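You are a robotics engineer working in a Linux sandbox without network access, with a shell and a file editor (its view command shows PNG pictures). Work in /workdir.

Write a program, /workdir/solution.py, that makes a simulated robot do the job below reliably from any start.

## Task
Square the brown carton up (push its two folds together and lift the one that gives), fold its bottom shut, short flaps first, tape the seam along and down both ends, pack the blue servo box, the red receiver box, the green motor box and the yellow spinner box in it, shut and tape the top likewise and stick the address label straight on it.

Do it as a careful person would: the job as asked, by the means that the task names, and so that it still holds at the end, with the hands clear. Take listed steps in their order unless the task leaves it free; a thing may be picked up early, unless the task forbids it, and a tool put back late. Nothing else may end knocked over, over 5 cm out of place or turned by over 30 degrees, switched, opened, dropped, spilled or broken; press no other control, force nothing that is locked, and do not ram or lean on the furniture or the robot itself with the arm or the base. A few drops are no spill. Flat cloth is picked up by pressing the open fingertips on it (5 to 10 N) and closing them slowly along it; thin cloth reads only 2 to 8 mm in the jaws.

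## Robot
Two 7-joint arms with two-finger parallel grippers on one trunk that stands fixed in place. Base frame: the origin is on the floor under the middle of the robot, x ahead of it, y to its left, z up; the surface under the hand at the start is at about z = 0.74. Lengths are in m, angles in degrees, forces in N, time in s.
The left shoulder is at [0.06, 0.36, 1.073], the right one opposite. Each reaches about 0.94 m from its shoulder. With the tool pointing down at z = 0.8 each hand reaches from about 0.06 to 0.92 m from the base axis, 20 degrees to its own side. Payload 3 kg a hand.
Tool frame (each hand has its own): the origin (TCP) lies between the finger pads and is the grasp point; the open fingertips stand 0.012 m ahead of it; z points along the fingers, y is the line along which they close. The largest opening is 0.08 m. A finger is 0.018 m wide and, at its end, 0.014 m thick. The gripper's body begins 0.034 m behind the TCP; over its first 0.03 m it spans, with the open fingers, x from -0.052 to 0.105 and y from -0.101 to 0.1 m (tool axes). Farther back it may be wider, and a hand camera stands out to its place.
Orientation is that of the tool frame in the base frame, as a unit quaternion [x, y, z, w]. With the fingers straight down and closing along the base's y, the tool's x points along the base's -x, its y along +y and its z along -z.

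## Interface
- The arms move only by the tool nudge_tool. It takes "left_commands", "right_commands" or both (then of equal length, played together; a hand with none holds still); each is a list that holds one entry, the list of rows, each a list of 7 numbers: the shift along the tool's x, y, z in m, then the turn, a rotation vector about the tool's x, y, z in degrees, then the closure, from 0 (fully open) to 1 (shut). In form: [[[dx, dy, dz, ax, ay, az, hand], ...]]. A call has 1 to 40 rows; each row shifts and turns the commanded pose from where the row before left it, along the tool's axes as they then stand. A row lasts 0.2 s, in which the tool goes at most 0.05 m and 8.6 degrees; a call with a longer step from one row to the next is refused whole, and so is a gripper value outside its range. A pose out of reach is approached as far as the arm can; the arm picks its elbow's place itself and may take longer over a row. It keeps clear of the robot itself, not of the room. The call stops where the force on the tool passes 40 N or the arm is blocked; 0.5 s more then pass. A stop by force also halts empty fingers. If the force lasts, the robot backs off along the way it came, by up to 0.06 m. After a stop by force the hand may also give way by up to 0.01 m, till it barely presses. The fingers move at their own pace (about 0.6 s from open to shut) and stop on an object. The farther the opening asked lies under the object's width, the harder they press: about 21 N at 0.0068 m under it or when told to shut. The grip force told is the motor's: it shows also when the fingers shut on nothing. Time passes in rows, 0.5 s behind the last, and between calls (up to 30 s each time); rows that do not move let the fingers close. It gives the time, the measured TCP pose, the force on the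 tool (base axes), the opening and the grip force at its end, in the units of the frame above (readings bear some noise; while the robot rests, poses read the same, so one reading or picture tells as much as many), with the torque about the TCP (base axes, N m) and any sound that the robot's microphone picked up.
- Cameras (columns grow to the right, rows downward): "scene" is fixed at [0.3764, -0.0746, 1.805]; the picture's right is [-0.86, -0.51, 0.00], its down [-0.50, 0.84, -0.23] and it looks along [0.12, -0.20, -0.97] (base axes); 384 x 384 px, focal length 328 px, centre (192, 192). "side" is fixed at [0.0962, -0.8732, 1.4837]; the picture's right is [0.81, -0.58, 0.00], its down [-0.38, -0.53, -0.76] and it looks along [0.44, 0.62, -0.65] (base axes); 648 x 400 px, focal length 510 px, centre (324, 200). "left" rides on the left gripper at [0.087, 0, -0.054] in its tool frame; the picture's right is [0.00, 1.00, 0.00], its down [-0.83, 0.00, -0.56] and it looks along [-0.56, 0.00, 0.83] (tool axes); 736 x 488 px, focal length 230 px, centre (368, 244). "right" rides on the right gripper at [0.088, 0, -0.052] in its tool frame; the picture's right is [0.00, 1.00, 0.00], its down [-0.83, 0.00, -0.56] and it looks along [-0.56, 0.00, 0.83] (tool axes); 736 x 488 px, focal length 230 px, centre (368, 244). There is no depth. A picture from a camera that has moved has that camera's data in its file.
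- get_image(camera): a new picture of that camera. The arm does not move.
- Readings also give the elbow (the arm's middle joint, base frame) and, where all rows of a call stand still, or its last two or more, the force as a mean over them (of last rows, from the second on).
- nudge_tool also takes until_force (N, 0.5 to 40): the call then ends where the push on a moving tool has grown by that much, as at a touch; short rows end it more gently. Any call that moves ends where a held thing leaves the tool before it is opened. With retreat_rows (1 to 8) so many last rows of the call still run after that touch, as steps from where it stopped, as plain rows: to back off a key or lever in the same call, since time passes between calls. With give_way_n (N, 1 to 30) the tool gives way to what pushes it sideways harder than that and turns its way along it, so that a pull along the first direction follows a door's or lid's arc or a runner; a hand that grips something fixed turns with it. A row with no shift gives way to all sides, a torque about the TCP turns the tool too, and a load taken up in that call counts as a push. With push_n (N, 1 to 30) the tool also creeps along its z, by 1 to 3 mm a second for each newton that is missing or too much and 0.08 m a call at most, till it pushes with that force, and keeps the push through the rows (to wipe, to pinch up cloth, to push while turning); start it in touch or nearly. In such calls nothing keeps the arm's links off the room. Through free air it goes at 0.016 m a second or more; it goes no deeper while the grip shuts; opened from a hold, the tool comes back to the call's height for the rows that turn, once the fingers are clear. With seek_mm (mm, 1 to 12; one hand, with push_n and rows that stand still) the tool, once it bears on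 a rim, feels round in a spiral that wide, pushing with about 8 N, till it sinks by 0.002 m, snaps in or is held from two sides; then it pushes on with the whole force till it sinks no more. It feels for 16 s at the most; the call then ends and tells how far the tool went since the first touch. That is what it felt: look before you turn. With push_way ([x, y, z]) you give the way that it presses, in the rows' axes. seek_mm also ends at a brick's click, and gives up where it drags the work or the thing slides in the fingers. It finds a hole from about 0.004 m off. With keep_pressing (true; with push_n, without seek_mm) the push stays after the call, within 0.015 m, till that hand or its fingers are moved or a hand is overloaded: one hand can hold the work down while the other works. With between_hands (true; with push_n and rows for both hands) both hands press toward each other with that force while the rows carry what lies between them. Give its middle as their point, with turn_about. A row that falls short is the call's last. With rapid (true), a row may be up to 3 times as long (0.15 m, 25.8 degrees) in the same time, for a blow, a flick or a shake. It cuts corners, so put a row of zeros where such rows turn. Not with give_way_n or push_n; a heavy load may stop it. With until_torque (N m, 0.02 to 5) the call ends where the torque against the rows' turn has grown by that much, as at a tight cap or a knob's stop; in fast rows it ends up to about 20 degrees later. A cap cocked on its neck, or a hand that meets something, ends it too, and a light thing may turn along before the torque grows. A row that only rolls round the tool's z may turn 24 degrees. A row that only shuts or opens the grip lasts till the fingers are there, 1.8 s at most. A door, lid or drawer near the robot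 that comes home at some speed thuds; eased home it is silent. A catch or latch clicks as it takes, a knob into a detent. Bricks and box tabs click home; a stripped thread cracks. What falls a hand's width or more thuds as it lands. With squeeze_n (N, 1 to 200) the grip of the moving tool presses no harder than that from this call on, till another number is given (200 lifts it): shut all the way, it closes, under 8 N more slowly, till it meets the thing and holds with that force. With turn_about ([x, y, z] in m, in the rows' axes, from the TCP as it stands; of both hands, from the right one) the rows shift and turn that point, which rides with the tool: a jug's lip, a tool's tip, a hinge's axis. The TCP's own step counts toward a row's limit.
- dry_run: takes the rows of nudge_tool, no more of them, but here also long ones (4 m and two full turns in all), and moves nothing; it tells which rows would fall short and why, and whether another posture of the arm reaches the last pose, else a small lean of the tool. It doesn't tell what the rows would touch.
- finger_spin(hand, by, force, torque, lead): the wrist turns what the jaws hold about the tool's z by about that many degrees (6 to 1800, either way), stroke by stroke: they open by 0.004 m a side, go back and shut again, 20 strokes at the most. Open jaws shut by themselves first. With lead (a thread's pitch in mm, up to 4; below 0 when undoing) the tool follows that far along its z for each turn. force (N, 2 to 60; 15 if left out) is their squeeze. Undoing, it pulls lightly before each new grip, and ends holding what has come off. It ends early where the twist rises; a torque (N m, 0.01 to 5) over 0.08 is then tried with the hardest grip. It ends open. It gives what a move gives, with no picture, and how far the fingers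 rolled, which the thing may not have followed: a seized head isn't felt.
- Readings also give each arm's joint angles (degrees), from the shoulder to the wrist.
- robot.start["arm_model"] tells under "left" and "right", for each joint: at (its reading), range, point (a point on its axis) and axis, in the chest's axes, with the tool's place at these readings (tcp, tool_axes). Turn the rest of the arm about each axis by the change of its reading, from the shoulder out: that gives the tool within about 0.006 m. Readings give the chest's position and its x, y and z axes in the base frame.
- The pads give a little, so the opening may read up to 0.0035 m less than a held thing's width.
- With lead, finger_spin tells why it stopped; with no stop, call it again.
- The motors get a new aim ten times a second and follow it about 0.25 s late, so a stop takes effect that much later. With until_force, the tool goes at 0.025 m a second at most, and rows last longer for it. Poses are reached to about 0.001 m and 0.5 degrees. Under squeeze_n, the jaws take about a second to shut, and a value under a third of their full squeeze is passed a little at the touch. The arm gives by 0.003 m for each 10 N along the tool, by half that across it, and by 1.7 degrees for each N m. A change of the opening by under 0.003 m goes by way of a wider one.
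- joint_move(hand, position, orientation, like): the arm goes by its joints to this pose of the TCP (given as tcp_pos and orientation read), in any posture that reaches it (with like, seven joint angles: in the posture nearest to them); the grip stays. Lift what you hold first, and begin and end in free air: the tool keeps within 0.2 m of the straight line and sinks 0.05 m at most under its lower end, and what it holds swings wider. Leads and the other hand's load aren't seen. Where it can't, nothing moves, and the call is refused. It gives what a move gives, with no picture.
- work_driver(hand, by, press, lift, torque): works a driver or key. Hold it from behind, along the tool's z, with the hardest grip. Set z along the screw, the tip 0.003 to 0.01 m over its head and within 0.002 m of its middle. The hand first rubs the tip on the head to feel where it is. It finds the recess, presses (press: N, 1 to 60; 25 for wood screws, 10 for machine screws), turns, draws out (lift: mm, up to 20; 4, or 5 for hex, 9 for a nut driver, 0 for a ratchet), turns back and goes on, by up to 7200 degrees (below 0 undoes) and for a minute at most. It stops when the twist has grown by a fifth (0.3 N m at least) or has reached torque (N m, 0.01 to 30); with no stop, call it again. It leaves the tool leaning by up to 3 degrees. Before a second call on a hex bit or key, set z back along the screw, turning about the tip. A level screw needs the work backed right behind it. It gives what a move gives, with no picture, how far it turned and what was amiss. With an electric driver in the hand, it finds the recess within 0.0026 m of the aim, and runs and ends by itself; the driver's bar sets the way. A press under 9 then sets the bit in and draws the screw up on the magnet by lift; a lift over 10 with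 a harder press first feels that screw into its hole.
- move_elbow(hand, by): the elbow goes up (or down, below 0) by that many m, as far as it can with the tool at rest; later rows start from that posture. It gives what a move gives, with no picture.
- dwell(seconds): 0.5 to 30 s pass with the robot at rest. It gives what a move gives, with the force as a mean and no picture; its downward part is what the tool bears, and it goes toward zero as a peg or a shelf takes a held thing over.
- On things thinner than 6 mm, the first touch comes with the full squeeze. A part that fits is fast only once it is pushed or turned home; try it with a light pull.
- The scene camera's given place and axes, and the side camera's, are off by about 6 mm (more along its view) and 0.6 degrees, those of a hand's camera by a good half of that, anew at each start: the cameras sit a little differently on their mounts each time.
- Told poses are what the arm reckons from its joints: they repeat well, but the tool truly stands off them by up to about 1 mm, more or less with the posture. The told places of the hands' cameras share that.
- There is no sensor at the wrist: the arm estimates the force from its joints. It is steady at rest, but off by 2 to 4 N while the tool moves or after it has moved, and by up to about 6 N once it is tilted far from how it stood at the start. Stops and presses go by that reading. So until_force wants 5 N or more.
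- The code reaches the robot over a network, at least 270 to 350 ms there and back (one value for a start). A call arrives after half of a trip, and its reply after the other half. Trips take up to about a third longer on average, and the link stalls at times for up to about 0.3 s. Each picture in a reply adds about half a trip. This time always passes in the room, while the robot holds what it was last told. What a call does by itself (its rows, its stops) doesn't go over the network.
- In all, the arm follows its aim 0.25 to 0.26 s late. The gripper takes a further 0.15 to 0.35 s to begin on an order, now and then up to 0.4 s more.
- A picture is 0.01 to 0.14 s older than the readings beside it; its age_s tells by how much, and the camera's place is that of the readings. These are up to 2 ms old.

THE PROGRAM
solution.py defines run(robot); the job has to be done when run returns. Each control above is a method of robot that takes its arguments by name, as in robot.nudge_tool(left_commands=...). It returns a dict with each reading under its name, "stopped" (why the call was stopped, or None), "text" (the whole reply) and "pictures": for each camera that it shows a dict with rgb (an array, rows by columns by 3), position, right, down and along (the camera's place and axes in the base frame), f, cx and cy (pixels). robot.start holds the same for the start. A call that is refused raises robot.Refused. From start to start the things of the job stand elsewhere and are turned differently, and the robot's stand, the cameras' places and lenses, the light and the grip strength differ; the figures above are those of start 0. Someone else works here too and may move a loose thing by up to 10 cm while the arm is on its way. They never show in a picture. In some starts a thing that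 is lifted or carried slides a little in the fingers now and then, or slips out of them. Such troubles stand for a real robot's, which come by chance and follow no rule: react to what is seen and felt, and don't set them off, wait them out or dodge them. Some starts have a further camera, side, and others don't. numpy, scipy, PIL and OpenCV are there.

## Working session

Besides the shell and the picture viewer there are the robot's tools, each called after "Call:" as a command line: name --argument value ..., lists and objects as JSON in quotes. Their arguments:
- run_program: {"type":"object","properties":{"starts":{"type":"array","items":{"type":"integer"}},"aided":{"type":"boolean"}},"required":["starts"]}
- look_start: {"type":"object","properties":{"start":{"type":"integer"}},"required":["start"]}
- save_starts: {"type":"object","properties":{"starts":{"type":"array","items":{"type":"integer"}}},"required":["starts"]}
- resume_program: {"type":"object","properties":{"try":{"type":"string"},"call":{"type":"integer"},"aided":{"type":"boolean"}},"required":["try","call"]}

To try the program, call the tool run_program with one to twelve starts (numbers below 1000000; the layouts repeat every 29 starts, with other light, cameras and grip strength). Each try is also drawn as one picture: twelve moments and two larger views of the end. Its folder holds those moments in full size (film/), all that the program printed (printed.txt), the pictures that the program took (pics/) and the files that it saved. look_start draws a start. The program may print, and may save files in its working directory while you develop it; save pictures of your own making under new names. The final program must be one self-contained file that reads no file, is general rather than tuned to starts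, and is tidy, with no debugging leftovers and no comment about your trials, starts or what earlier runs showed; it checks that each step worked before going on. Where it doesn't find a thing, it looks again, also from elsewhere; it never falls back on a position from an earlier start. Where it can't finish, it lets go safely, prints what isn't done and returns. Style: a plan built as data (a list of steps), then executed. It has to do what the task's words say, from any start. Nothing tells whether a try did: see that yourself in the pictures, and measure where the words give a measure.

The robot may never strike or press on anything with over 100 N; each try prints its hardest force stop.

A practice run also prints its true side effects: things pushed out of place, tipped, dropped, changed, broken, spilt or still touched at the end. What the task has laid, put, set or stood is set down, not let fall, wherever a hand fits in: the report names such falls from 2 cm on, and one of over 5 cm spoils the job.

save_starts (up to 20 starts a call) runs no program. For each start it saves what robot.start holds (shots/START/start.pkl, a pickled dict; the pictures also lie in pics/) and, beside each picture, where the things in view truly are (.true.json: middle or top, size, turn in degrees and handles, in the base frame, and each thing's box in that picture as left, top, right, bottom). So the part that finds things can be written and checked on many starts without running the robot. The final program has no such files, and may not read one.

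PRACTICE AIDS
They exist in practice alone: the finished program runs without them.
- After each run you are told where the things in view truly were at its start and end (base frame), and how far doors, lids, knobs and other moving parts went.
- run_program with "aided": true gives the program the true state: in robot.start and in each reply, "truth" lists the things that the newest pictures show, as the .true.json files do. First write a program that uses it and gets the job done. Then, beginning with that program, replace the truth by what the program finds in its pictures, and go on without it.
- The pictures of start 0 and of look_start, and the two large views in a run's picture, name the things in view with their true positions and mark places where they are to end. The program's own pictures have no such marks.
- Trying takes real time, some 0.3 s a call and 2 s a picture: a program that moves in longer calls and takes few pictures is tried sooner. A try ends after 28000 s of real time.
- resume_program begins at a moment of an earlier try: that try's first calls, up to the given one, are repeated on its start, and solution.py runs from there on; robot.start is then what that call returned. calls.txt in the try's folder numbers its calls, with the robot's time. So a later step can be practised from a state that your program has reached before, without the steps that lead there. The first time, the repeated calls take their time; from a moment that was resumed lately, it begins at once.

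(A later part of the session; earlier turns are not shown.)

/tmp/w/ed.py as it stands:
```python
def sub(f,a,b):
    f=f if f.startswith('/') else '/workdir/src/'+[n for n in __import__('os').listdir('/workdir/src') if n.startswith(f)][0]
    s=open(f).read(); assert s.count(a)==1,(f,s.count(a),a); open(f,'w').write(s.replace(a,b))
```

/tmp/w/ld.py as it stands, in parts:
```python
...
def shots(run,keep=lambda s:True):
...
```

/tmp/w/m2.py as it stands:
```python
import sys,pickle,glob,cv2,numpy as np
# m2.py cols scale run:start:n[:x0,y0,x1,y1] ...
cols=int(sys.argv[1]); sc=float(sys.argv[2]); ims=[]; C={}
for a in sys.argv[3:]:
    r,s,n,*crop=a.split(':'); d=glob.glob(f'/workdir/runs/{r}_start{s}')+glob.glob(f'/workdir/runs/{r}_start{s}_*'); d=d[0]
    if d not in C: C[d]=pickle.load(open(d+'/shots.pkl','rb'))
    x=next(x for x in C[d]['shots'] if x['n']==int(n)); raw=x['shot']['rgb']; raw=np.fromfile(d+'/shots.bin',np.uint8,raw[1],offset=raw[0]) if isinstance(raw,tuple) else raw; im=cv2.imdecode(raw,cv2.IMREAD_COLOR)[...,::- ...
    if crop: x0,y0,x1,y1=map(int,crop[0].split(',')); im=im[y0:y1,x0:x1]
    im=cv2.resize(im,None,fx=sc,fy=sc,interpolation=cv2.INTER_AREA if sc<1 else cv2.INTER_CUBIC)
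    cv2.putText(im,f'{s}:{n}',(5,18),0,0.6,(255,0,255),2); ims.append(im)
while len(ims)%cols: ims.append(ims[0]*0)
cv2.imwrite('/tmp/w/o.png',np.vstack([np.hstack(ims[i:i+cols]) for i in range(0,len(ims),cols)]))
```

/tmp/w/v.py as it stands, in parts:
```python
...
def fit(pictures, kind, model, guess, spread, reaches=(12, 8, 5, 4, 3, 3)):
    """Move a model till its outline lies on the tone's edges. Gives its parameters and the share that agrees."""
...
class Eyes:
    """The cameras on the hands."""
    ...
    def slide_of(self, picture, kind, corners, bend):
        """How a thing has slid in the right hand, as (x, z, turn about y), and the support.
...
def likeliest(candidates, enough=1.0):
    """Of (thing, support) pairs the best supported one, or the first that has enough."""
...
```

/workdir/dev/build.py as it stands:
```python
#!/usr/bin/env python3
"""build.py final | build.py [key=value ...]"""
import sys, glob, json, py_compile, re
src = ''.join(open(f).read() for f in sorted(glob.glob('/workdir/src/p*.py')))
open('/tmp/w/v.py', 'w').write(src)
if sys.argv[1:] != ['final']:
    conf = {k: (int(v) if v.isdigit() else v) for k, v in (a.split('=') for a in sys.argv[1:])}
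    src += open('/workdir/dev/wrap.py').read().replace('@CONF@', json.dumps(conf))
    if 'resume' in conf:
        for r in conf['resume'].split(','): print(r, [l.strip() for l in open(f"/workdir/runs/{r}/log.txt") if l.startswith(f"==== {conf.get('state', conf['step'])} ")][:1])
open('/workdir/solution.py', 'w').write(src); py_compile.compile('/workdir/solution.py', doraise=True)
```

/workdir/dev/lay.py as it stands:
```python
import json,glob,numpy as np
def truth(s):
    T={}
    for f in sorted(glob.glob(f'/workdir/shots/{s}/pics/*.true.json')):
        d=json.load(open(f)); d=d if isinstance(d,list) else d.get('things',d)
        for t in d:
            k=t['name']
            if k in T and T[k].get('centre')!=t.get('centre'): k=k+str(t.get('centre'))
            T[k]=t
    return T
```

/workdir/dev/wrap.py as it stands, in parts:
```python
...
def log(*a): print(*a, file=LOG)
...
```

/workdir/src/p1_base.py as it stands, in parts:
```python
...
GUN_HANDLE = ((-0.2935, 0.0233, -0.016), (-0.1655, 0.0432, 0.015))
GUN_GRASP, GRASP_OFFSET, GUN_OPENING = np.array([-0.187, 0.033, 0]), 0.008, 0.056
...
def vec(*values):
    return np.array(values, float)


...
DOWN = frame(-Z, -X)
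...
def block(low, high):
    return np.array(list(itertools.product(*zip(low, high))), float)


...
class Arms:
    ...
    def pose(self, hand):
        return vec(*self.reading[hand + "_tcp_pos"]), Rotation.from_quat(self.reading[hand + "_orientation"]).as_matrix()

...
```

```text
truly, parts that move: brown carton back bottom flap turns from 90 (shut) to 0 (open) degrees: 0 at the start, 0 to 90.3 on the way, 89.9 at the end; brown carton back wall turns from 90 (shut) to 0 (open) degrees: 178 at the start, 45 to 178 on the way, 87.6 at the end; brown carton right bottom flap turns from 90 (shut) to 0 (open) degrees: -0 at the start, -0 to 152.2 on the way, 89.7 at the end; brown carton right wall turns from 90 (shut) to 0 (open) degrees: 2 at the start, 2 to 135 on the way, 92.4 at the end; brown carton back top flap turns from 90 (shut) to 0 (open) degrees: 0 at the start, -122.1 to 90.3 on the way, 90 at the end; brown carton front bottom flap turns from 90 (shut) to 0 (open) degrees: 0 at the start, -0.2 to 90.3 on the way, 89.9 at the end; brown carton right top flap turns from 90 (shut) to 0 (open) degrees: -0 at the start, -22.7 to 149.8 on the way, 89.9 at the end; brown carton left bottom flap turns from 90 (shut) to 0 (open) degrees: 0 at the start, 0 to 148.7 on the way, 89.7 at the end
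The carton is packed, taped and labelled.

start 98: the program ran to its end; ended at 1675 s after 664 calls; force stops 0; side effects: none; picture: runs/088_start98/film.png
truly, at the start (base frame, m): brown carton middle [0.594, -0.379, 0.742], turned -92.0 degrees; blue servo box middle [0.587, -0.171, 0.754], turned -84.0 degrees; brown carton inside top [0.55, -0.377, 0.818], turned -92.0 degrees; red receiver box middle [0.496, -0.161, 0.752], turned 11.0 degrees; green motor box middle [0.684, -0.183, 0.76], turned 129.0 degrees; yellow spinner box middle [0.711, -0.092, 0.758], turned -18.0 degrees; address label middle [0.804, -0.139, 0.815], turned -100.0 degrees; yellow polishing cloth middle [0.483, 0.051, 0.763], its own corners [[0.563, 0.075, 0.743], [0.542, 0.001, 0.75], [0.502, -0.004, 0.741], [0.457, 0.134, 0.742]], 22% lying open; grey sock middle [0.661, 0.03, 0.769], its own corners (two of the hem, then the upper outer ends) [[0.635, -0.005, 0.745], [0.69, 0.047, 0.749], [0.648, 0.066, 0.75], [0.693, 0.071, 0.75]], the middle of its top edge [0.659, -0.009, 0.775], 21% lying open; brown carton left bottom flap middle [0.51, -0.346, 0.748], turned to 0.0 degrees (shut 90.0, open 0.0); brown carton front bottom flap middle [0.506, -0.376, 0.742], turned to 0.0 degrees (shut 90.0, open 0.0); brown carton back bottom flap middle [0.501, -0.526, 0.751], turned to 0.0 degrees (shut 90.0, open 0.0); brown carton left wall middle [0.595, -0.349, 0.748], turned to 2.0 degrees (shut 90.0, open 0.0); brown carton right bottom flap middle [0.504, -0.556, 0.744], turned to -0.0 degrees (shut 90.0, open 0.0); brown carton back wall middle [0.59, -0.529, 0.751], turned to 178.0 degrees (shut 90.0, open 0.0); red terry cloth middle [0.727, 0.204,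 0.76], its own corners [[0.717, 0.229, 0.743], [0.831, 0.228, 0.743], [0.84, 0.2, 0.743], [0.645, 0.27, 0.743]], 26% lying open
truly, at the end (base frame, m): brown carton middle [0.56, -0.237, 0.792], turned 1.0 degrees; blue servo box middle [0.556, -0.279, 0.758], turned -179.0 degrees; brown carton inside top [0.56, -0.314, 0.748], turned 1.0 degrees; red receiver box middle [0.557, -0.351, 0.755], turned 1.0 degrees; green motor box middle [0.557, -0.344, 0.787], turned 1.0 degrees; yellow spinner box middle [0.556, -0.28, 0.79], turned 91.0 degrees; address label middle [0.562, -0.278, 0.845], turned 90.0 degrees; brown carton back top flap middle [0.555, -0.353, 0.843], turned to 90.0 degrees (shut 90.0, open 0.0); brown carton back wall middle [0.555, -0.391, 0.792], turned to 87.7 degrees (shut 90.0, open 0.0); brown carton left top flap middle [0.489, -0.316, 0.839], turned to 90.0 degrees (shut 90.0, open 0.0); red tape gun middle [0.675, -0.746, 0.769], turned 26.0 degrees; brown carton left wall middle [0.45, -0.315, 0.792], turned to 92.3 degrees (shut 90.0, open 0.0); brown carton right top flap middle [0.626, -0.312, 0.839], turned to 90.2 degrees (shut 90.0, open 0.0); brown carton front top flap middle [0.56, -0.276, 0.843], turned to 90.3 degrees (shut 90.0, open 0.0)
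truly, parts that move: brown carton left bottom flap turns from 90 (shut) to 0 (open) degrees: 0 at the start, 0 to 151.2 on the way, 89.7 at the end; brown carton front bottom flap turns from 90 (shut) to 0 (open) degrees: 0 at the start, 0 to 90.3 on the way, 90 at the end; brown carton back bottom flap turns from 90 (shut) to 0 (open) degrees: 0 at the start, 0 to 90.3 on the way, 90 at the end; brown carton left wall turns from 90 (shut) to 0 (open) degrees: 2 at the start, 2 to 135 on the way, 92.3 at the end; brown carton right bottom flap turns from 90 (shut) to 0 (open) degrees: -0 at the start, -0 to 151.6 on the way, 89.7 at the end; brown carton back wall turns from 90 (shut) to 0 (open) degrees: 178 at the start, 45 to 178 on the way, 87.7 at the end; brown carton right wall turns from 90 (shut) to 0 (open) degrees: 2 at the start, 2 to 135 on the way, 92.3 at the end; brown carton back top flap turns from 90 (shut) to 0 (open) degrees: 0 at the start, -122 to 90.3 on the way, 90 at the end
While trying to tape the bottom: the tape doesn't cover the seam and both ends
While trying to tape the bottom: the tape doesn't cover the seam and both ends
While trying to turn the carton over: left hand out of reach, approached as far as the arm can: row 4 (row 4: joint 1, 2 at its end (1 is at the shoulder); short by 0.008 m and 0.0 degrees)
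The carton is packed, taped and labelled.

start 104: the program ran to its end; ended at 1383 s after 525 calls; force stops 0; side effects: none; picture: runs/088_start104/film.png
truly, at the start (base frame, m): brown carton middle [0.506, -0.364, 0.742], turned -63.0 degrees; blue servo box middle [0.44, -0.16, 0.754], turned 12.0 degrees; brown carton inside top [0.466, -0.384, 0.818], turned -63.0 degrees; red receiver box middle [0.433, -0.068, 0.752], turned -67.0 degrees; green motor box middle [0.617, -0.142, 0.76], turned 84.0 degrees; yellow spinner box middle [0.53, -0.077, 0.758], turned 177.0 degrees; address label middle [0.748, -0.167, 0.815], turned -78.0 degrees; grey sock middle [0.561, 0.08, 0.769], its own corners (two of the hem, then the upper outer ends) [[0.535, 0.045, 0.745], [0.59, 0.097, 0.749], [0.548, 0.116, 0.75], [0.593, 0.121, 0.75]], the middle of its top edge [0.559, 0.041, 0.775], 21% lying open; yellow polishing cloth middle [0.383, 0.101, 0.763], its own corners [[0.463, 0.125, 0.743], [0.442, 0.051, 0.75], [0.402, 0.046, 0.741], [0.357, 0.184, 0.742]], 22% lying open; brown carton left bottom flap middle [0.416, -0.375, 0.748], turned to 0.0 degrees (shut 90.0, open 0.0); brown carton front bottom flap middle [0.426, -0.404, 0.742], turned to 0.0 degrees (shut 90.0, open 0.0); grey sock middle [0.705, 0.076, 0.771], its own corners (two of the hem, then the upper outer ends) [[0.659, 0.096, 0.743], [0.695, 0.056, 0.754], [0.713, 0.084, 0.741], [0.73, 0.131, 0.742]], the middle of its top edge [0.713, 0.089, 0.83], 22% lying open; brown carton back bottom flap middle [0.494, -0.538, 0.751], turned to 0.0 degrees (shut 90.0, open 0.0); brown carton left wall middle [0.492, -0.337, 0.748], turned to 2.0 degrees (shut 90.0, open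 0.0); brown carton back wall middle [0.573, -0.498, 0.751], turned to 178.0 degrees (shut 90.0, open 0.0); brown carton left top flap middle [0.568, -0.299, 0.748], turned to 0.0 degrees (shut 90.0, open 0.0)
truly, at the end (base frame, m): brown carton middle [0.564, -0.245, 0.793], turned 1.0 degrees; blue servo box middle [0.562, -0.284, 0.758], turned -179.0 degrees; brown carton inside top [0.565, -0.321, 0.748], turned 1.0 degrees; red receiver box middle [0.56, -0.353, 0.759], turned -89.0 degrees; green motor box middle [0.561, -0.356, 0.791], turned 1.0 degrees; yellow spinner box middle [0.561, -0.291, 0.79], turned 0.0 degrees; address label middle [0.568, -0.283, 0.845], turned 89.0 degrees; brown carton back top flap middle [0.559, -0.36, 0.843], turned to 89.9 degrees (shut 90.0, open 0.0); red tape gun middle [0.606, -0.687, 0.769], turned -1.0 degrees; brown carton back wall middle [0.56, -0.398, 0.792], turned to 87.7 degrees (shut 90.0, open 0.0); brown carton left top flap middle [0.493, -0.324, 0.839], turned to 89.9 degrees (shut 90.0, open 0.0); yellow polishing cloth middle [0.383, 0.101, 0.763], its own corners [[0.463, 0.125, 0.743], [0.442, 0.051, 0.75], [0.402, 0.046, 0.741], [0.357, 0.184, 0.742]], 22% lying open; brown carton left wall middle [0.455, -0.323, 0.792], turned to 92.3 degrees (shut 90.0, open 0.0); brown carton right top flap middle [0.63, -0.319, 0.839], turned to 89.9 degrees (shut 90.0, open 0.0); brown carton front top flap middle [0.564, -0.283, 0.843], turned to 90.2 degrees (shut 90.0, open 0.0); red terry cloth middle [0.627, 0.254, 0.76], its own corners [[0.617, 0.279, 0.743], [0.731, 0.278, 0.743], [0.74, 0.25, 0.743], [0.544, 0.32, 0.743]], 26% lying open
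truly, parts that move: brown carton left bottom flap turns from 90 (shut) to 0 (open) degrees: 0 at the start, 0 to 151.3 on the way, 89.7 at the end; brown carton front bottom flap turns from 90 (shut) to 0 (open) degrees: 0 at the start, 0 to 90.3 on the way, 89.9 at the end; brown carton back bottom flap turns from 90 (shut) to 0 (open) degrees: 0 at the start, 0 to 90.3 on the way, 89.9 at the end; brown carton left wall turns from 90 (shut) to 0 (open) degrees: 2 at the start, 2 to 135 on the way, 92.3 at the end; brown carton back wall turns from 90 (shut) to 0 (open) degrees: 178 at the start, 45 to 178 on the way, 87.7 at the end; brown carton left top flap turns from 90 (shut) to 0 (open) degrees: 0 at the start, -74.3 to 148.7 on the way, 89.9 at the end; brown carton back top flap turns from 90 (shut) to 0 (open) degrees: 0 at the start, -120.5 to 90.3 on the way, 89.9 at the end; brown carton front top flap turns from 90 (shut) to 0 (open) degrees: 0 at the start, -122.7 to 90.3 on the way, 90.2 at the end
While trying to bring the flat carton into reach: the flat carton didn't follow the fingers
While trying to bring the flat carton into reach: the flat carton didn't follow the fingers
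The carton is packed, taped and labelled.
```

```bash
cd /workdir; cat > /tmp/w/c <<'EOF'
#!/bin/bash
# c RUN START NTH BEFORE AFTER [width]
f=/workdir/runs/$1_start$2/log.txt; n=$(grep -n "TROUBLE" $f | sed -n "$3p" | cut -d: -f1); sed -n "$((n-$4)),$((n+$5))p" $f | sed -E 's/ \(the readings.*measured one//; s/; the commanded pose.*(one|got)//' | { [ -n "$Q" ] && cat || sed -E 's/ q[-0-9,]{15,}//g'; } | cut -c1-${6:-230}; echo
EOF
chmod +x /tmp/w/c; for s in 87 88 89 92 93 94 96 97 98 104; do echo "--- $s $(grep -E "TAPE|BAD" runs/088_start$s/log.txt | cut -c1-100 | tr '\n' ' ')"; done; /tmp/w/c 088 98 1 42 0
```

```text
--- 87    TAPE [1. 1. 1.]    TAPE [1. 1. 1.] 
--- 88    TAPE [1. 1. 1.]    TAPE [1. 1. 1.] 
--- 89    TAPE [1. 1. 1.]    TAPE [1. 1. 1.] 
--- 92    TAPE [1. 1. 1.]    TAPE [1. 1. 1.] 
--- 93    TAPE [1. 1. 1.]    TAPE [1. 1. 1.] 
--- 94    TAPE [1. 1. 1.]    TAPE [1. 1. 1.] 
--- 96    TAPE [1. 1. 1.]    TAPE [1. 1. 1.] 
--- 97    TAPE [1. 1. 1.]    TAPE [1. 1. 1.] 
--- 98    TAPE [0.54 0.4  1.  ]    TAPE [0.56 0.4  1.  ]    TAPE [0.56 1.   1.  ]    TAPE [0.56 1.   1.  ]    TAPE [1. 1. 1.]    TAPE [1. 1. 1.] 
--- 104    TAPE [1. 1. 1.]    TAPE [1. 1. 1.] 
[155] nudge tape:1914 t409 |R 774,-318,1051 F2,6,-5 w22.0 <heard: rip, rip> ## gun[774,-309,1002 y179 t90] 
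[156] nudge tape:1914 t414 |R 773,-318,1075 F4,5,-6 w22.0 <heard: rip> ## gun[773,-309,1026 y179 t90] 
   SLIDE red 0.1,0.2 9.2 q0.89
[158] nudge tape:1914 t422 |R 709,-318,1114 F-0,3,-3 w22.0 ## gun[722,-309,1067 y177 t90] 
   SLIDE red -0.3,0.4 9.1 q0.93
[160] nudge tape:1914 t424 |R 698,-319,1115 F2,6,8 w21.8 <heard: rip> ## gun[712,-309,1068 y173 t90] 
   SLIDE red -0.1,0.1 9.1 q0.90
[162] nudge tape:1914 t427 |R 665,-317,1118 F0,5,6 w21.8 <heard: rip> ## gun[682,-308,1073 y34 t91] 
[163] get_i tape:1914 ## gun[682,-308,1073 y36 t91] 
   SLIDE red -0.6,-0.2 9.2 q0.91
[164] nudge tape:1914 t430 |R 617,-318,1120 F1,5,4 w21.8 <heard: rip> ## gun[638,-308,1076 y6 t91] 
[165] nudge tape:1915 t432 |L 501,-226,998 F1,-2,-2 w24.1 ## C[552,-232,866 y-180 t90] gun[638,-307,1076 y7 t91] 
[166] nudge tape:1917 t435 |L 563,-242,942 F3,-1,1 w0.0
[167] nudge tape:1918 t436 |L 564,-242,933 F-0,-2,12 w0.0 ## C[552,-233,866 y-180 t90] gun[638,-307,1076 y6 t90] 
   SLIDE red 0.7,1.9 3.1 q0.68
[169] nudge tape:1919 t439 |R 570,-320,1120 F1,5,4 w21.8 <heard: rip> ## gun[593,-305,1078 y43 t97] 
   SLIDE red 1.3,1.9 3.4 q0.64
[171] nudge tape:1919 t442 |R 518,-319,1120 F1,6,7 w21.8 ## gun[542,-305,1079 y32 t96] 
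   SLIDE red -0.0,-0.3 2.1 q0.33
[173] nudge tape:1919 t446 |R 394,-319,1110 F-1,6,2 w22.0 <heard: snap> ## gun[430,-305,1079 y13 t96] 
   SLIDE red 0.7,-0.7 9.1 q0.91
[175] nudge tape:1919 t452 |R 325,-316,1065 F-2,6,-3 w22.5 <heard: rip, rip> ## C[553,-232,866 y-180 t90] gun[370,-306,1045 y1 t90] 
[176] nudge tape:1919 t457 |R 281,-316,1008 F-5,5,-6 w23.1 ## C[553,-232,866 y-179 t90] Ft=2 gun[330,-304,1005 y4 t92] 
   SLIDE red 2.9,1.8 0.4 q0.53
[178] nudge tape:1919 t459 |R 282,-318,996 F-5,7,-4 w23.3 ## gun[329,-300,993 y13 t95] 
   SLIDE red 2.1,1.9 -0.3 q0.55
[180] nudge tape:1919 t461 |R 283,-318,969 F-6,6,-4 w23.3 ## gun[330,-299,966 y14 t95] 
   SLIDE red 2.5,2.0 -0.2 q0.53
[182] nudge tape:1919 t469 |R 312,-318,1039 F-1,6,-3 w23.0 ## gun[349,-300,1010 y23 t101] 
   SLIDE red 1.2,-1.6 11.5 q0.80
[184] nudge tape:1919 t471 |R 324,-315,1148 F-1,5,-4 w22.2 ## gun[360,-307,1114 y1 t91] 
[185] nudge tape:1920 t474 |L 564,-92,1083 F0,-2,-2 w0.0 ## C[552,-229,866 y-179 t90] gun[361,-307,1113 y1 t91] 
[186] nudge carry_gun:1840 t481 |R 480,-549,930 F2,2,-4 w22.0 <heard: snap> ## gun[529,-538,918 y-9 t45] 
[187] nudge carry_gun:1840 t486 |R 638,-782,808 F2,-1,-1 w22.0 ## gun[672,-747,792 y26 t9] 
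[188] nudge lay_gun:1848 t488 |R 639,-783,777 F1,-0,1 w22.0 ## gun[674,-746,769 y26 t0] 
[189] nudge leave_gun:1827 t489 |R 638,-782,776 F2,-1,-1 w56.0 ## gun[674,-745,769 y26 t0] 
[190] nudge leave_gun:1829 t492 |R 638,-782,926 F0,0,-0 w56.0
[191] nudge see_carton:1447 t497 |L 519,-198,1053 F1,1,1 w79.8 |R 606,-420,1053 F0,-0,-0 w80.0
   SEE 557,-306 y1.6 a85,84,87,90 sk0 q0.66 err 0.7,0.3 y0.6 true 90,90,90,90
[194] nudge is_taped:1927 t504 |L 436,-293,1011 F1,0,-0 w79.8 |R 449,-620,1100 F3,1,0 w80.0
[196] nudge is_taped:1927 t511 |L 349,350,1099 F-1,-1,1 w79.8 |R 677,-319,1011 F2,1,-0 w80.0
   TAPE [0.54 0.4  1.  ]
   TROUBLE Trouble("the tape doesn't cover the seam and both ends")
```

```bash
cd /workdir; /tmp/w/c 088 98 1 54 -42;  /tmp/w/c 088 98 2 58 -8 150 | grep -E "tape:19|SLIDE"; for d in runs/088* runs/086*; do echo "$d $(grep 'SLIDE red' $d/log.txt | awk '{printf "%s ", $4}')"; done; cd /tmp/w; python m2.py 3 0.6 088:98:157 088:98:168 088:98:172 088:98:177 088:98:195 088:98:192
```

```text
   FIT gun 824,-730 25.5 q0.54 d -0,2 0.6
[145] nudge home_in:1473 t383 |R 641,-782,837 F0,-0,0 w55.6
   FIT gun 823,-731 25.7 q0.60 d -1,-1 0.2
[147] nudge home_in:1473 t387 |R 640,-782,777 F2,0,-0 w55.6
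[148] nudge grip_gun:1816 t389 |R 640,-782,777 F1,1,3 w22.0 ## gun[673,-746,769 y26 t0] 
   SLIDE red 0.8,0.3 -0.5 q0.95
[150] nudge carry_gun:1840 t395 |R 706,-550,960 F2,5,-4 w21.8 ## gun[750,-547,939 y-22 t52] 
[151] nudge carry_gun:1840 t400 |R 770,-317,1140 F-3,6,-5 w21.8 ## gun[779,-301,1094 y139 t100] 
[152] get_i tape:1914 ## gun[778,-301,1094 y139 t100] 
   SLIDE red 0.3,-0.4 9.2 q0.94
[153] nudge tape:1914 t403 |R 789,-317,1030 F-2,5,-3 w21.8 ## gun[788,-308,981 y179 t90] 
   SLIDE red 0.4,0.3 9.3 q0.91
[155] nudge tape:1914 t409 |R 774,-318,1051 F2,6,-5 w22.0 <heard: rip, rip> ## gun[774,-309,1002 y179 t90] 

   SLIDE red 0.8,1.0 -0.6 q0.94
[245] get_i tape:1914 ## gun[773,-290,1095 y134 t103] 
   SLIDE red 1.4,2.5 5.4 q0.51
[246] nudge tape:1914 t629 |R 784,-311,1029 F2,5,-4 w21.8 ## gun[783,-296,982 y163 t96] 
[247] get_i tape:1914 ## gun[783,-296,982 y164 t96] 
   SLIDE red 1.6,2.2 5.5 q0.54
[248] nudge tape:1914 t635 |R 769,-311,1050 F4,7,-4 w22.5 ## gun[770,-296,1002 y161 t96] 
[249] nudge tape:1914 t640 |R 768,-311,1074 F4,6,-3 w22.6 ## gun[769,-296,1026 y161 t96] 
   SLIDE red 0.6,-0.1 11.7 q0.86
[251] nudge tape:1914 t647 |R 704,-310,1115 F1,6,2 w21.8 <heard: rip> ## gun[717,-300,1067 y180 t90] 
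[252] get_i tape:1914 ## gun[716,-300,1067 y180 t90] 
   SLIDE red 0.9,2.0 4.5 q0.53
[253] nudge tape:1914 t650 |R 692,-313,1116 F0,5,4 w21.8 ## C[552,-230,866 y-179 t90] gun[706,-298,1069 y118 t97] 
   SLIDE red 0.4,-0.3 11.1 q0.77
[255] nudge tape:1914 t652 |R 659,-310,1119 F-1,6,6 w21.8 <heard: rip> ## C[553,-231,866 y-179 t90] gun[677,-299,1072 y62 t91] 
   SLIDE red 0.9,2.1 4.8 q0.53
[257] nudge tape:1914 t655 |R 612,-314,1120 F0,6,4 w21.8 <heard: rip> ## C[552,-230,866 y-179 t90] gun[632,-298,1076 y56 t97] 
[258] nudge tape:1915 t658 |L 493,-224,997 F2,-1,-1 w24.1 ## gun[632,-298,1076 y57 t97] 
[259] nudge tape:1917 t660 |L 556,-238,942 F2,-0,0 w0.0
[260] nudge tape:1918 t662 |L 555,-239,933 F-1,-1,12 w0.0
   SLIDE red 1.0,2.0 4.4 q0.64
[262] nudge tape:1919 t664 |R 566,-316,1121 F5,5,2 w22.4 ## gun[590,-300,1079 y36 t97] 
[263] get_i tape:1919 ## gun[590,-300,1079 y37 t97] 
   SLIDE red 1.7,2.7 1.6 q0.65
[264] nudge tape:1919 t667 |R 512,-318,1120 F1,6,4 w22.0 <heard: snap> ## gun[537,-300,1079 y43 t99] 
   SLIDE red -0.1,-0.4 2.5 q0.38
[266] nudge tape:1919 t672 |R 388,-320,1107 F-2,5,-2 w22.0 ## C[553,-230,866 y-179 t90] gun[423,-302,1075 y20 t98] 
[267] get_i tape:1919 ## gun[423,-303,1075 y21 t98] 
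   SLIDE red 0.5,0.7 5.5 q0.59
[268] nudge tape:1919 t677 |R 320,-319,1065 F-2,6,-4 w22.0 ## gun[365,-305,1047 y8 t93] 
[269] nudge tape:1919 t682 |R 276,-320,1008 F-6,5,-5 w22.1 ## Ft=2 gun[324,-305,1007 y7 t92] 
   SLIDE red 0.3,-0.4 9.8 q0.82
[271] nudge tape:1919 t684 |R 276,-319,996 F-4,5,-2 w22.2 <heard: rip> ## C[554,-230,866 y-178 t90] gun[325,-308,995 y2 t90] 
   SLIDE red 0.9,-0.4 9.9 q0.84
[273] nudge tape:1919 t687 |R 276,-319,969 F-4,7,-4 w22.2 <heard: rip> ## gun[326,-308,968 y2 t90] 
   SLIDE red 1.0,-0.9 9.8 q0.78
[275] nudge tape:1919 t694 |R 305,-318,1042 F1,6,-3 w22.2 ## Ft=1 gun[345,-307,1013 y3 t91] 
[276] get_i tape:1919 ## gun[345,-307,1012 y3 t91] 
   SLIDE red 1.5,-0.6 9.9 q0.77
[277] nudge tape:1919 t697 |R 317,-318,1150 F-0,5,-5 w22.1 <heard: snap> ## gun[354,-307,1117 y3 t91] 
[278] nudge tape:1920 t700 |L 552,-89,1081 F2,-3,-0 w0.0 ## C[553,-227,866 y-178 t90] Ft=2 
runs/088_start104 -0.2 -0.1 -0.4 -0.2 -0.2 -0.1 -0.0 -0.4 -0.3 -0.5 -0.1 -0.3 -0.3 -0.1 -0.1 -0.3 0.0 -0.0 -0.2 0.0 0.1 0.2 -0.4 -0.2 -0.2 -0.1 0.3 -0.1 0.2 0.2 
runs/088_start87 -0.3 -0.0 -0.3 -0.1 0.1 -0.1 -0.0 -0.2 0.4 -0.1 -0.1 -0.0 -0.1 -0.2 -0.2 -0.3 -0.0 0.2 0.1 0.2 0.1 0.1 -0.2 0.3 0.1 0.2 0.0 0.2 0.1 0.2 
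runs/088_start88 -0.2 0.0 0.1 0.1 0.0 0.1 0.1 0.0 0.2 -0.8 -0.2 -0.3 -0.3 -0.1 -0.2 -0.4 -0.1 -0.0 0.1 -0.2 -0.1 -0.3 -0.4 -0.2 -0.5 -0.8 -0.3 -0.3 -0.5 -0.4 
runs/088_start89 -0.5 -0.6 -0.9 -0.5 -0.6 -0.5 -0.5 -0.6 -0.5 -0.5 -0.7 -0.3 -0.3 -0.3 -0.1 -0.5 2.0 1.8 2.3 1.8 1.8 1.7 1.5 1.1 1.7 2.1 1.4 1.8 1.7 1.8 
runs/088_start92 -0.1 -0.0 -0.2 -0.1 -0.2 -0.2 -0.4 -0.4 0.4 0.2 -0.2 -3.1 -2.9 -3.1 -0.3 -0.2 -0.0 -0.3 -0.0 -0.3 -0.3 -0.2 -0.4 0.3 0.1 -0.5 -0.4 -0.5 -0.7 -0.4 
runs/088_start93 -0.4 -0.1 -0.3 -0.2 -0.3 -0.2 -0.2 -0.6 0.1 0.0 -0.4 -2.7 -2.7 -3.5 0.2 -0.5 -0.1 -0.1 -0.7 -0.3 -0.4 -0.2 -1.0 -0.5 0.5 -0.4 0.5 -0.2 -0.3 0.4 
runs/088_start94 -1.0 -0.3 -0.1 -0.2 -0.2 -0.3 -0.4 -0.3 0.2 0.1 -0.3 -0.0 -0.2 0.2 -0.3 -0.9 -0.0 -0.2 -0.1 -0.0 -0.1 0.0 -0.3 0.2 -0.1 -0.2 0.5 -0.1 0.2 -0.0 
runs/088_start96 -0.7 -0.6 -0.8 -0.6 -0.7 -0.8 -0.8 -0.7 -0.3 -0.2 -0.8 -0.8 -0.6 -0.5 -0.7 -0.3 -0.5 -0.5 -0.3 -0.7 -0.6 -0.6 -0.6 -0.5 -0.5 -1.0 -0.9 -0.8 -0.6 -0.6 
runs/088_start97 -0.7 -0.2 -0.3 -0.1 0.0 -0.0 0.0 -0.2 0.1 -0.3 0.1 -0.1 0.2 0.3 -0.2 -0.4 -0.2 -0.4 -0.2 -0.2 -0.1 -0.0 -0.3 0.0 -0.6 -0.5 0.1 -0.3 -0.0 -0.1 
runs/088_start98 -0.5 9.2 9.3 9.2 9.1 9.1 9.2 3.1 3.4 2.1 9.1 0.4 -0.3 -0.2 11.5 -0.6 5.4 5.5 11.7 4.5 11.1 4.8 4.4 1.6 2.5 5.5 9.8 9.9 9.8 9.9 -0.4 2.7 2.6 2.5 2.0 1.9 1.9 1.8 1.8 1.6 1.8 1.3 1.5 1.6 2.0 -0.3 2.7 2.6 2.5 2.4 2.3 2.1 2.0 2.1 2.2 2.0 2.2 1.5 -1.0 1.8 
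runs/086_start61 -0.1 -0.2 -0.3 -0.3 0.2 0.1 0.4 0.7 0.4 -0.3 -0.1 -2.6 -2.7 -2.7 0.1 0.0 0.1 0.1 0.1 0.2 0.4 0.5 1.1 0.6 0.3 -0.2 -2.9 -2.6 -1.9 0.3 
runs/086_start62 -0.5 -0.3 -0.5 -0.3 -0.3 -0.4 -0.3 -0.4 0.1 -0.3 -0.4 -0.5 -0.6 -0.1 -0.3 -0.6 -0.6 -0.7 -0.6 -0.5 -0.5 -0.5 -0.7 -0.7 -0.2 -0.8 -0.2 -0.7 -0.7 -0.4 
runs/086_start66 -0.2 -0.2 -0.2 -0.1 -0.0 -0.2 -0.0 -0.2 0.2 0.0 0.0 0.1 0.1 0.6 -0.2 -0.2 -0.1 -0.2 -0.4 -0.2 -0.2 0.5 0.1 0.2 -0.1 0.4 0.6 0.5 -0.1 0.1 
runs/086_start70 -0.7 -0.5 -0.8 -0.6 -0.7 -0.6 -0.8 -0.7 -0.4 -1.2 -0.4 -0.3 -1.0 -0.4 -0.6 -0.4 -0.8 -0.6 -0.3 -0.5 -0.8 -1.1 -0.8 -0.4 -1.2 -0.8 -0.5 -1.5 -1.3 -0.8 
runs/086_start73 -0.1 0.0 -0.2 0.0 -0.0 -0.1 -0.2 -0.1 -0.3 -0.7 -0.4 0.1 0.1 0.1 -0.1 0.1 -0.2 0.0 0.2 0.2 0.0 0.1 -0.1 -0.3 -0.6 -0.5 0.1 0.1 0.2 -0.2 
runs/086_start75 -0.6 -0.1 -0.2 -0.2 -0.2 -0.2 -0.2 0.7 0.2 -0.3 -0.6 0.0 -0.0 -0.1 -0.3 -0.3 -0.3 -0.2 0.0 0.0 0.1 0.2 0.0 0.1 -0.3 -0.0 0.0 0.0 0.2 -0.2 
runs/086_start77 0.0 -0.2 -0.3 -0.2 -0.1 -0.3 -0.2 -0.5 0.1 -0.1 -0.2 0.1 0.3 -2.5 0.0 0.1 -0.2 -0.2 -0.6 -0.5 -0.2 -0.0 -0.7 -0.1 -0.0 -0.3 -2.5 -0.3 -0.3 -0.2 
runs/086_start80 -0.5 -0.3 -0.4 -0.7 -0.7 -0.7 -0.8 -0.9 0.1 -0.6 -1.2 -0.9 -3.3 -3.0 -0.4 -0.5 -0.5 -0.4 -0.5 -0.8 -0.8 -1.0 0.2 -0.1 -0.5 -0.9 -0.9 -1.1 
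runs/086_start83 -0.1 1.5 1.6 1.3 1.0 1.0 0.8 0.9 2.2 1.5 1.0 -1.3 -0.9 -1.2 1.1 -0.5 -0.6 2.7 2.7 2.8 2.4 2.6 2.5 2.5 3.3 2.4 2.4 2.6 2.6 2.5 2.2 
runs/086_start85 -0.6 -0.2 -0.6 -0.4 -0.3 -0.3 -0.3 -0.5 -0.4 -0.3 -0.4 -0.3 -0.4 -0.7 -0.5 -0.3 -0.0 0.3 0.1 -0.1 -0.1 -0.1 -0.5 -0.3 -0.4 -0.1 -0.5 -0.4 -0.3 -0.3 
```

View /tmp/w/o.png

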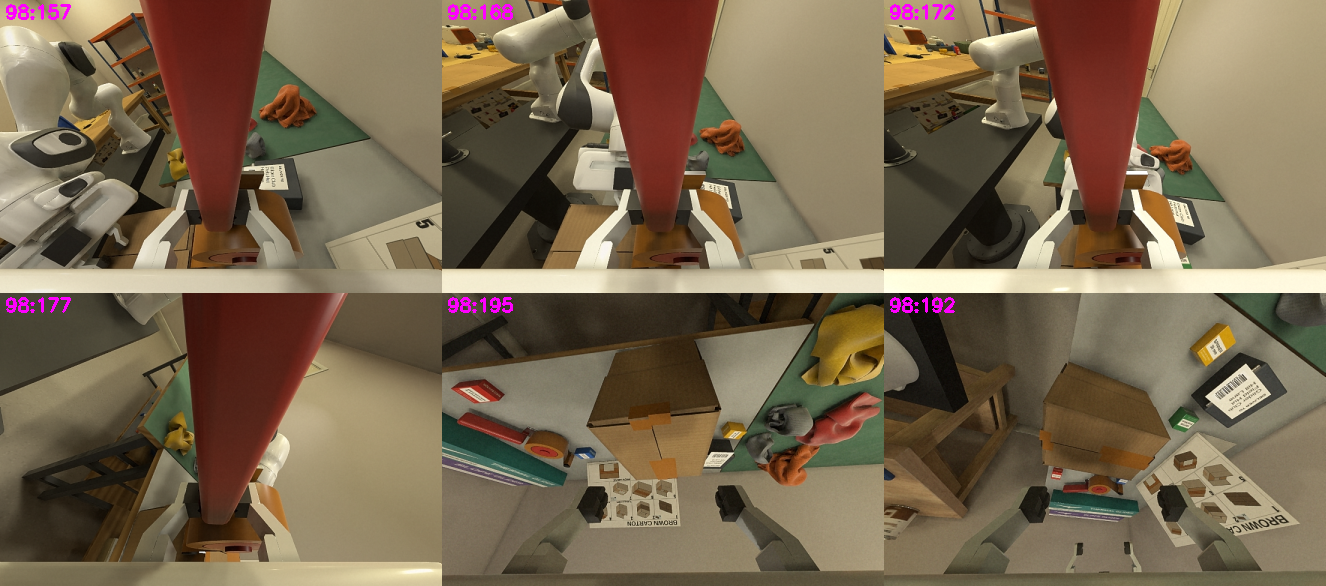

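```bash
cd /tmp/w; cat > e4.py <<'EOF'
from ed import sub
sub('p5', '''    def slide_of(self, picture, kind, corners, bend):''', '''    def slide_of(self, picture, kind, corners, bend, turns=(0,)):''')
sub('p5', '''        values, support = fit([picture], kind, model, np.zeros(5), (0.006, 0.005, 5, 0.001, 2), (24, 16, 12, 8, 5, 3, 3))
''', '''        values, support = likeliest((fit([picture], kind, model, vec(0, 0, degrees, 0, 0), (0.006, 0.005, 5, 0.001, 2),
                                         (24, 16, 12, 8, 5, 3, 3)) for degrees in turns), 0.85)
''')
sub('p6', '''"red", self.handle, Z)''', '''"red", self.handle, Z, (0, 5, -5, 10, -10, 15, -15))''')
EOF
python e4.py; python /workdir/dev/build.py attempts=7; cat > t2.py <<'EOF'
from ld import *
import re
class A:
    def pose(s,h): return vec(*s.r['right_tcp_pos']), Rotation.from_quat(s.r['right_orientation']).as_matrix()
for run in sys.argv[1:]:
    P=shots(run,keep=lambda s:s['who'].startswith('tape') and s['hand']=='right' and 0.015<s['reading']['right_width']<0.03)
    e=Eyes(None,A()); handle=(block(*GUN_HANDLE) - GUN_GRASP - Z * GRASP_OFFSET) @ DOWN; out=[]
    for p in P:
        e.arms.r=p.meta['reading']; v,q=e.slide_of(p,'red',handle,Z,(0,5,-5,10,-10,15,-15)); out.append(f"{v[2]:.1f}/{v[1]*1000:.0f}/{q*100:.0f}")
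    print(run,' '.join(out))
EOF
python t2.py 088:98 088:92 086:61 086:83
```

```text
088:98 -0.5/0/95 9.2/-0/94 9.3/0/91 9.2/0/89 9.1/0/93 9.1/0/90 9.2/-0/91 9.1/0/86 9.3/0/93 9.3/-0/94 9.2/-0/87 11.3/-1/66 12.0/-2/70 10.9/-1/67 11.7/-1/78 -0.6/1/94 12.1/0/92 11.9/1/90 11.7/-0/86 11.6/0/91 11.5/1/91 11.5/1/86 11.9/1/83 11.4/0/83 10.1/0/92 10.1/-1/91 10.6/1/84 10.1/0/75 10.1/-0/76 10.3/1/84 -0.4/0/95 2.7/0/93 2.6/0/91 2.5/-1/92 2.0/-0/88 1.9/-0/91 1.9/-0/92 2.0/-0/86 2.0/0/92 2.0/-1/93 2.0/-0/94 2.2/0/92 2.0/-0/88 2.2/-0/85 2.0/-1/88 -0.3/1/95 2.7/1/93 2.6/1/96 2.5/-0/94 2.4/1/93 2.3/0/92 2.1/0/91 2.3/0/94 2.4/0/93 2.2/0/95 2.2/0/92 2.2/-0/96 2.1/-0/94 2.4/0/91 1.8/-1/88
088:92 -0.1/1/94 -0.0/-0/97 -0.2/-0/98 -0.1/0/94 -0.2/-0/96 -0.2/-0/93 -0.4/-0/91 -0.5/-1/85 -0.2/-0/88 0.4/0/80 -0.1/-0/90 0.4/0/86 0.1/-0/82 -3.1/-0/80 -0.3/-1/86 -0.2/1/97 -0.0/-0/97 -0.3/-0/93 -0.0/0/94 -0.3/-0/93 -0.3/0/94 -0.2/-0/89 -0.4/-0/87 -0.4/-0/88 0.5/0/86 -0.3/-1/91 0.4/0/79 0.8/1/89 0.2/1/88 -1.1/-2/74
086:61 -0.1/0/95 -0.2/-0/89 -0.3/-0/90 -0.3/-0/94 0.2/-0/88 0.1/1/91 0.4/1/88 0.4/1/89 0.5/1/95 0.5/1/91 0.3/0/91 -5.4/-4/66 -7.3/-7/77 -5.5/-4/76 0.1/0/89 0.0/-0/95 0.1/-1/93 0.1/-1/88 0.1/-1/91 0.2/-0/93 0.4/-0/91 0.5/0/90 0.6/0/93 0.6/0/94 1.0/1/94 0.7/1/91 -6.1/-6/80 -5.7/-5/79 -3.4/-3/80 0.3/-1/88
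086:83 -0.1/-0/95 1.5/-1/95 1.6/-1/95 1.3/-1/95 1.0/-2/90 1.0/-2/87 1.1/-1/86 1.4/-1/90 1.2/-2/89 1.4/-1/88 0.1/-4/79 2.0/-1/70 0.6/-4/61 -1.3/-1/58 -0.4/-3/63 -0.5/0/95 -0.6/0/96 2.7/-2/88 2.7/-2/88 2.8/-1/94 2.7/-1/85 2.6/-1/86 3.0/-1/87 3.1/-1/90 2.7/-1/85 3.0/-1/82 3.1/-1/89 1.7/-3/76 3.4/-1/81 2.6/-2/74 3.1/-1/82
```

```bash
cd /workdir; wc -l src/*.py; grep -n "def slide_of" -A48 src/p5_eyes.py; grep -n "def see_slide" -B3 -A40 src/p6_job.py; cat /tmp/w/t2.py
```

```text
   341 src/p1_base.py
   335 src/p2_vision.py
   152 src/p3_poses.py
   317 src/p4_bench.py
   140 src/p5_eyes.py
   769 src/p6_job.py
    30 src/p7_run.py
  2084 total
49:    def slide_of(self, picture, kind, corners, bend, turns=(0,)):
50-        """How a thing has slid in the right hand, as (x, z, turn about y), and the support.
51-
52-        Its corners are given in the tool's frame. It may also have bent or twisted about the axis bend.
53-        """
54-        p, R = self.arms.pose("right")
55-
56-        def model(values):
57-            x, z, pitch, y, bent = values
58-            return [p + (corners @ (turn(Y, pitch) @ turn(bend, bent)).T + vec(x, y, z)) @ R.T]
59-
60-        values, support = likeliest((fit([picture], kind, model, vec(0, 0, degrees, 0, 0), (0.006, 0.005, 5, 0.001, 2),
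61-                                         (24, 16, 12, 8, 5, 3, 3)) for degrees in turns), 0.85)
62-        return values[:3], support
63-
64-
65-def likeliest(candidates, enough=1.0):
66-    """Of (thing, support) pairs the best supported one, or the first that has enough."""
67-    best = None, -1.0
68-    for candidate in candidates:
69-        best = max(best, candidate, key=lambda entry: entry[1])
70-        if best[1] >= enough:
71-            break
72-    return best
73-
74-
75-def find(pictures, kind, pieces, yaws, region, turns=(0,), count=1, **options):
76-    """Fits of a rigid shape, each as (site, support)."""
77-    return [fit(pictures, kind, standing(lambda: pieces), site + Z * extra, SITE_SPREAD, **options)
78-            for site in search(pictures, kind, pieces, yaws, region, count) for extra in turns]
79-
80-
81-def find_gun(pictures, bench):
82-    """The gun on its proper side, or else in any way that it may have fallen."""
83-    def fits(lie, region, seen):
84-        return [(Gun(site, lie), support) for site, support in find(seen, "gun", gun_shape(*lie), np.arange(-180, 180, 6), region, count=2)]
85-
86-    def tilted(gun):
87-        values, support = fit(pictures, "gun", standing(gun_shape), (*gun.site, *gun.lie), SITE_SPREAD + (6, 6, 0.015))
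88-        return Gun(values[:3], values[3:]), support - 0.08
89-
90-    usual = bench.front + 0.05, bench.front + 0.65, -1.0, -0.35
91-    best = likeliest(fits(GUN_LIES[0], usual, [picture for picture in pictures if picture.hand == "right"]))
92-    if best[1] >= 0.6:
93-        return best
94-    anywhere = bench.front - 0.1, bench.front + 0.65, -1.0, bench.mat - 0.22
95-    found = [entry for lie in GUN_LIES for entry in fits(lie, anywhere, pictures)]
96-    return likeliest([best] + found + [tilted(gun) for gun, _ in found])
97-
52-        self.see_slide()
53-        self.first, self.slide = self.slide, np.zeros(3)
54-
55:    def see_slide(self):
56-        require(self.arms.width("right") > 0.01, "the tape gun slipped out")
57-        slide, support = self.eyes.slide_of(*self.eyes.look("right"), "red", self.handle, Z, (0, 5, -5, 10, -10, 15, -15))
58-        if support > 0.5:
59-            self.slide[1:] = (slide - self.first)[1:]
60-
61-    def run(self, stretches, end):
62-        arms, site, top = self.arms, self.carton.site, self.carton.top()
63-        for stations, pace, push in stretches:
64-            self.see_slide()
65-            way = placed(site, [taping(end * (LENGTH + x), top + z, pitch) for x, z, pitch in stations])
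66-            arms.go("right", *(allow_for(self.slide, pose) for pose in way), pace=pace, degrees=3.5)
67-            self.rest = arms.force("right") if self.rest is None else self.rest
68-            if push:
69-                wanted = vec(push[0], 0, push[1])
70-                missing = (wanted - arms.force("right") + self.rest) @ unit(wanted)
71-                self.slide[0] = np.clip(self.slide[0] + missing / GUN_STIFFNESS, -0.02, 0.012)
72-
73-
74-class Job:
75-    def __init__(self, robot):
76-        self.arms = Arms(robot)
77-        self.eyes = Eyes(robot, self.arms)
78-        self.stages, self.sites, self.packed = stages(), {}, {}
79-        self.bench = self.carton = self.doubted = self.sought = self.gun_home = None
80-        self.laden, self.put_down = (), None
81-        self.crease_heights = itertools.cycle(CREASE_HEIGHTS)
82-
83-    # ---- getting about, and looking
84-
85-    def ceiling(self):
86-        """The height at which a hand passes over everything."""
87-        return max(TABLE + 0.115, np.vstack(self.carton.pieces())[:, 2].max() + 0.03) if self.carton else TABLE + 0.16
88-
89-    def reach(self, site, left=None, right=None, opening=0.0):
90-        """Take the empty hands over everything to poses of a site's frame. A hand without a pose gets out of the way."""
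91-        poses = {hand: pose for hand, pose in zip(HANDS, (left, right)) if pose and hand not in self.laden}
92-        self.arms.opening.update({hand: width for hand, width in zip(HANDS, np.broadcast_to(opening, 2)) if hand in poses})
93-        self.arms.travel(self.ceiling() + 0.1 * bool(self.laden), **{**PARK, **dict(zip(poses, placed(site, poses.values())))})
94-        self.arms.settle()
95-
from ld import *
import re
class A:
    def pose(s,h): return vec(*s.r['right_tcp_pos']), Rotation.from_quat(s.r['right_orientation']).as_matrix()
for run in sys.argv[1:]:
    P=shots(run,keep=lambda s:s['who'].startswith('tape') and s['hand']=='right' and 0.015<s['reading']['right_width']<0.03)
    e=Eyes(None,A()); handle=(block(*GUN_HANDLE) - GUN_GRASP - Z * GRASP_OFFSET) @ DOWN; out=[]
    for p in P:
        e.arms.r=p.meta['reading']; v,q=e.slide_of(p,'red',handle,Z,(0,5,-5,10,-10,15,-15)); out.append(f"{v[2]:.1f}/{v[1]*1000:.0f}/{q*100:.0f}")
    print(run,' '.join(out))
```

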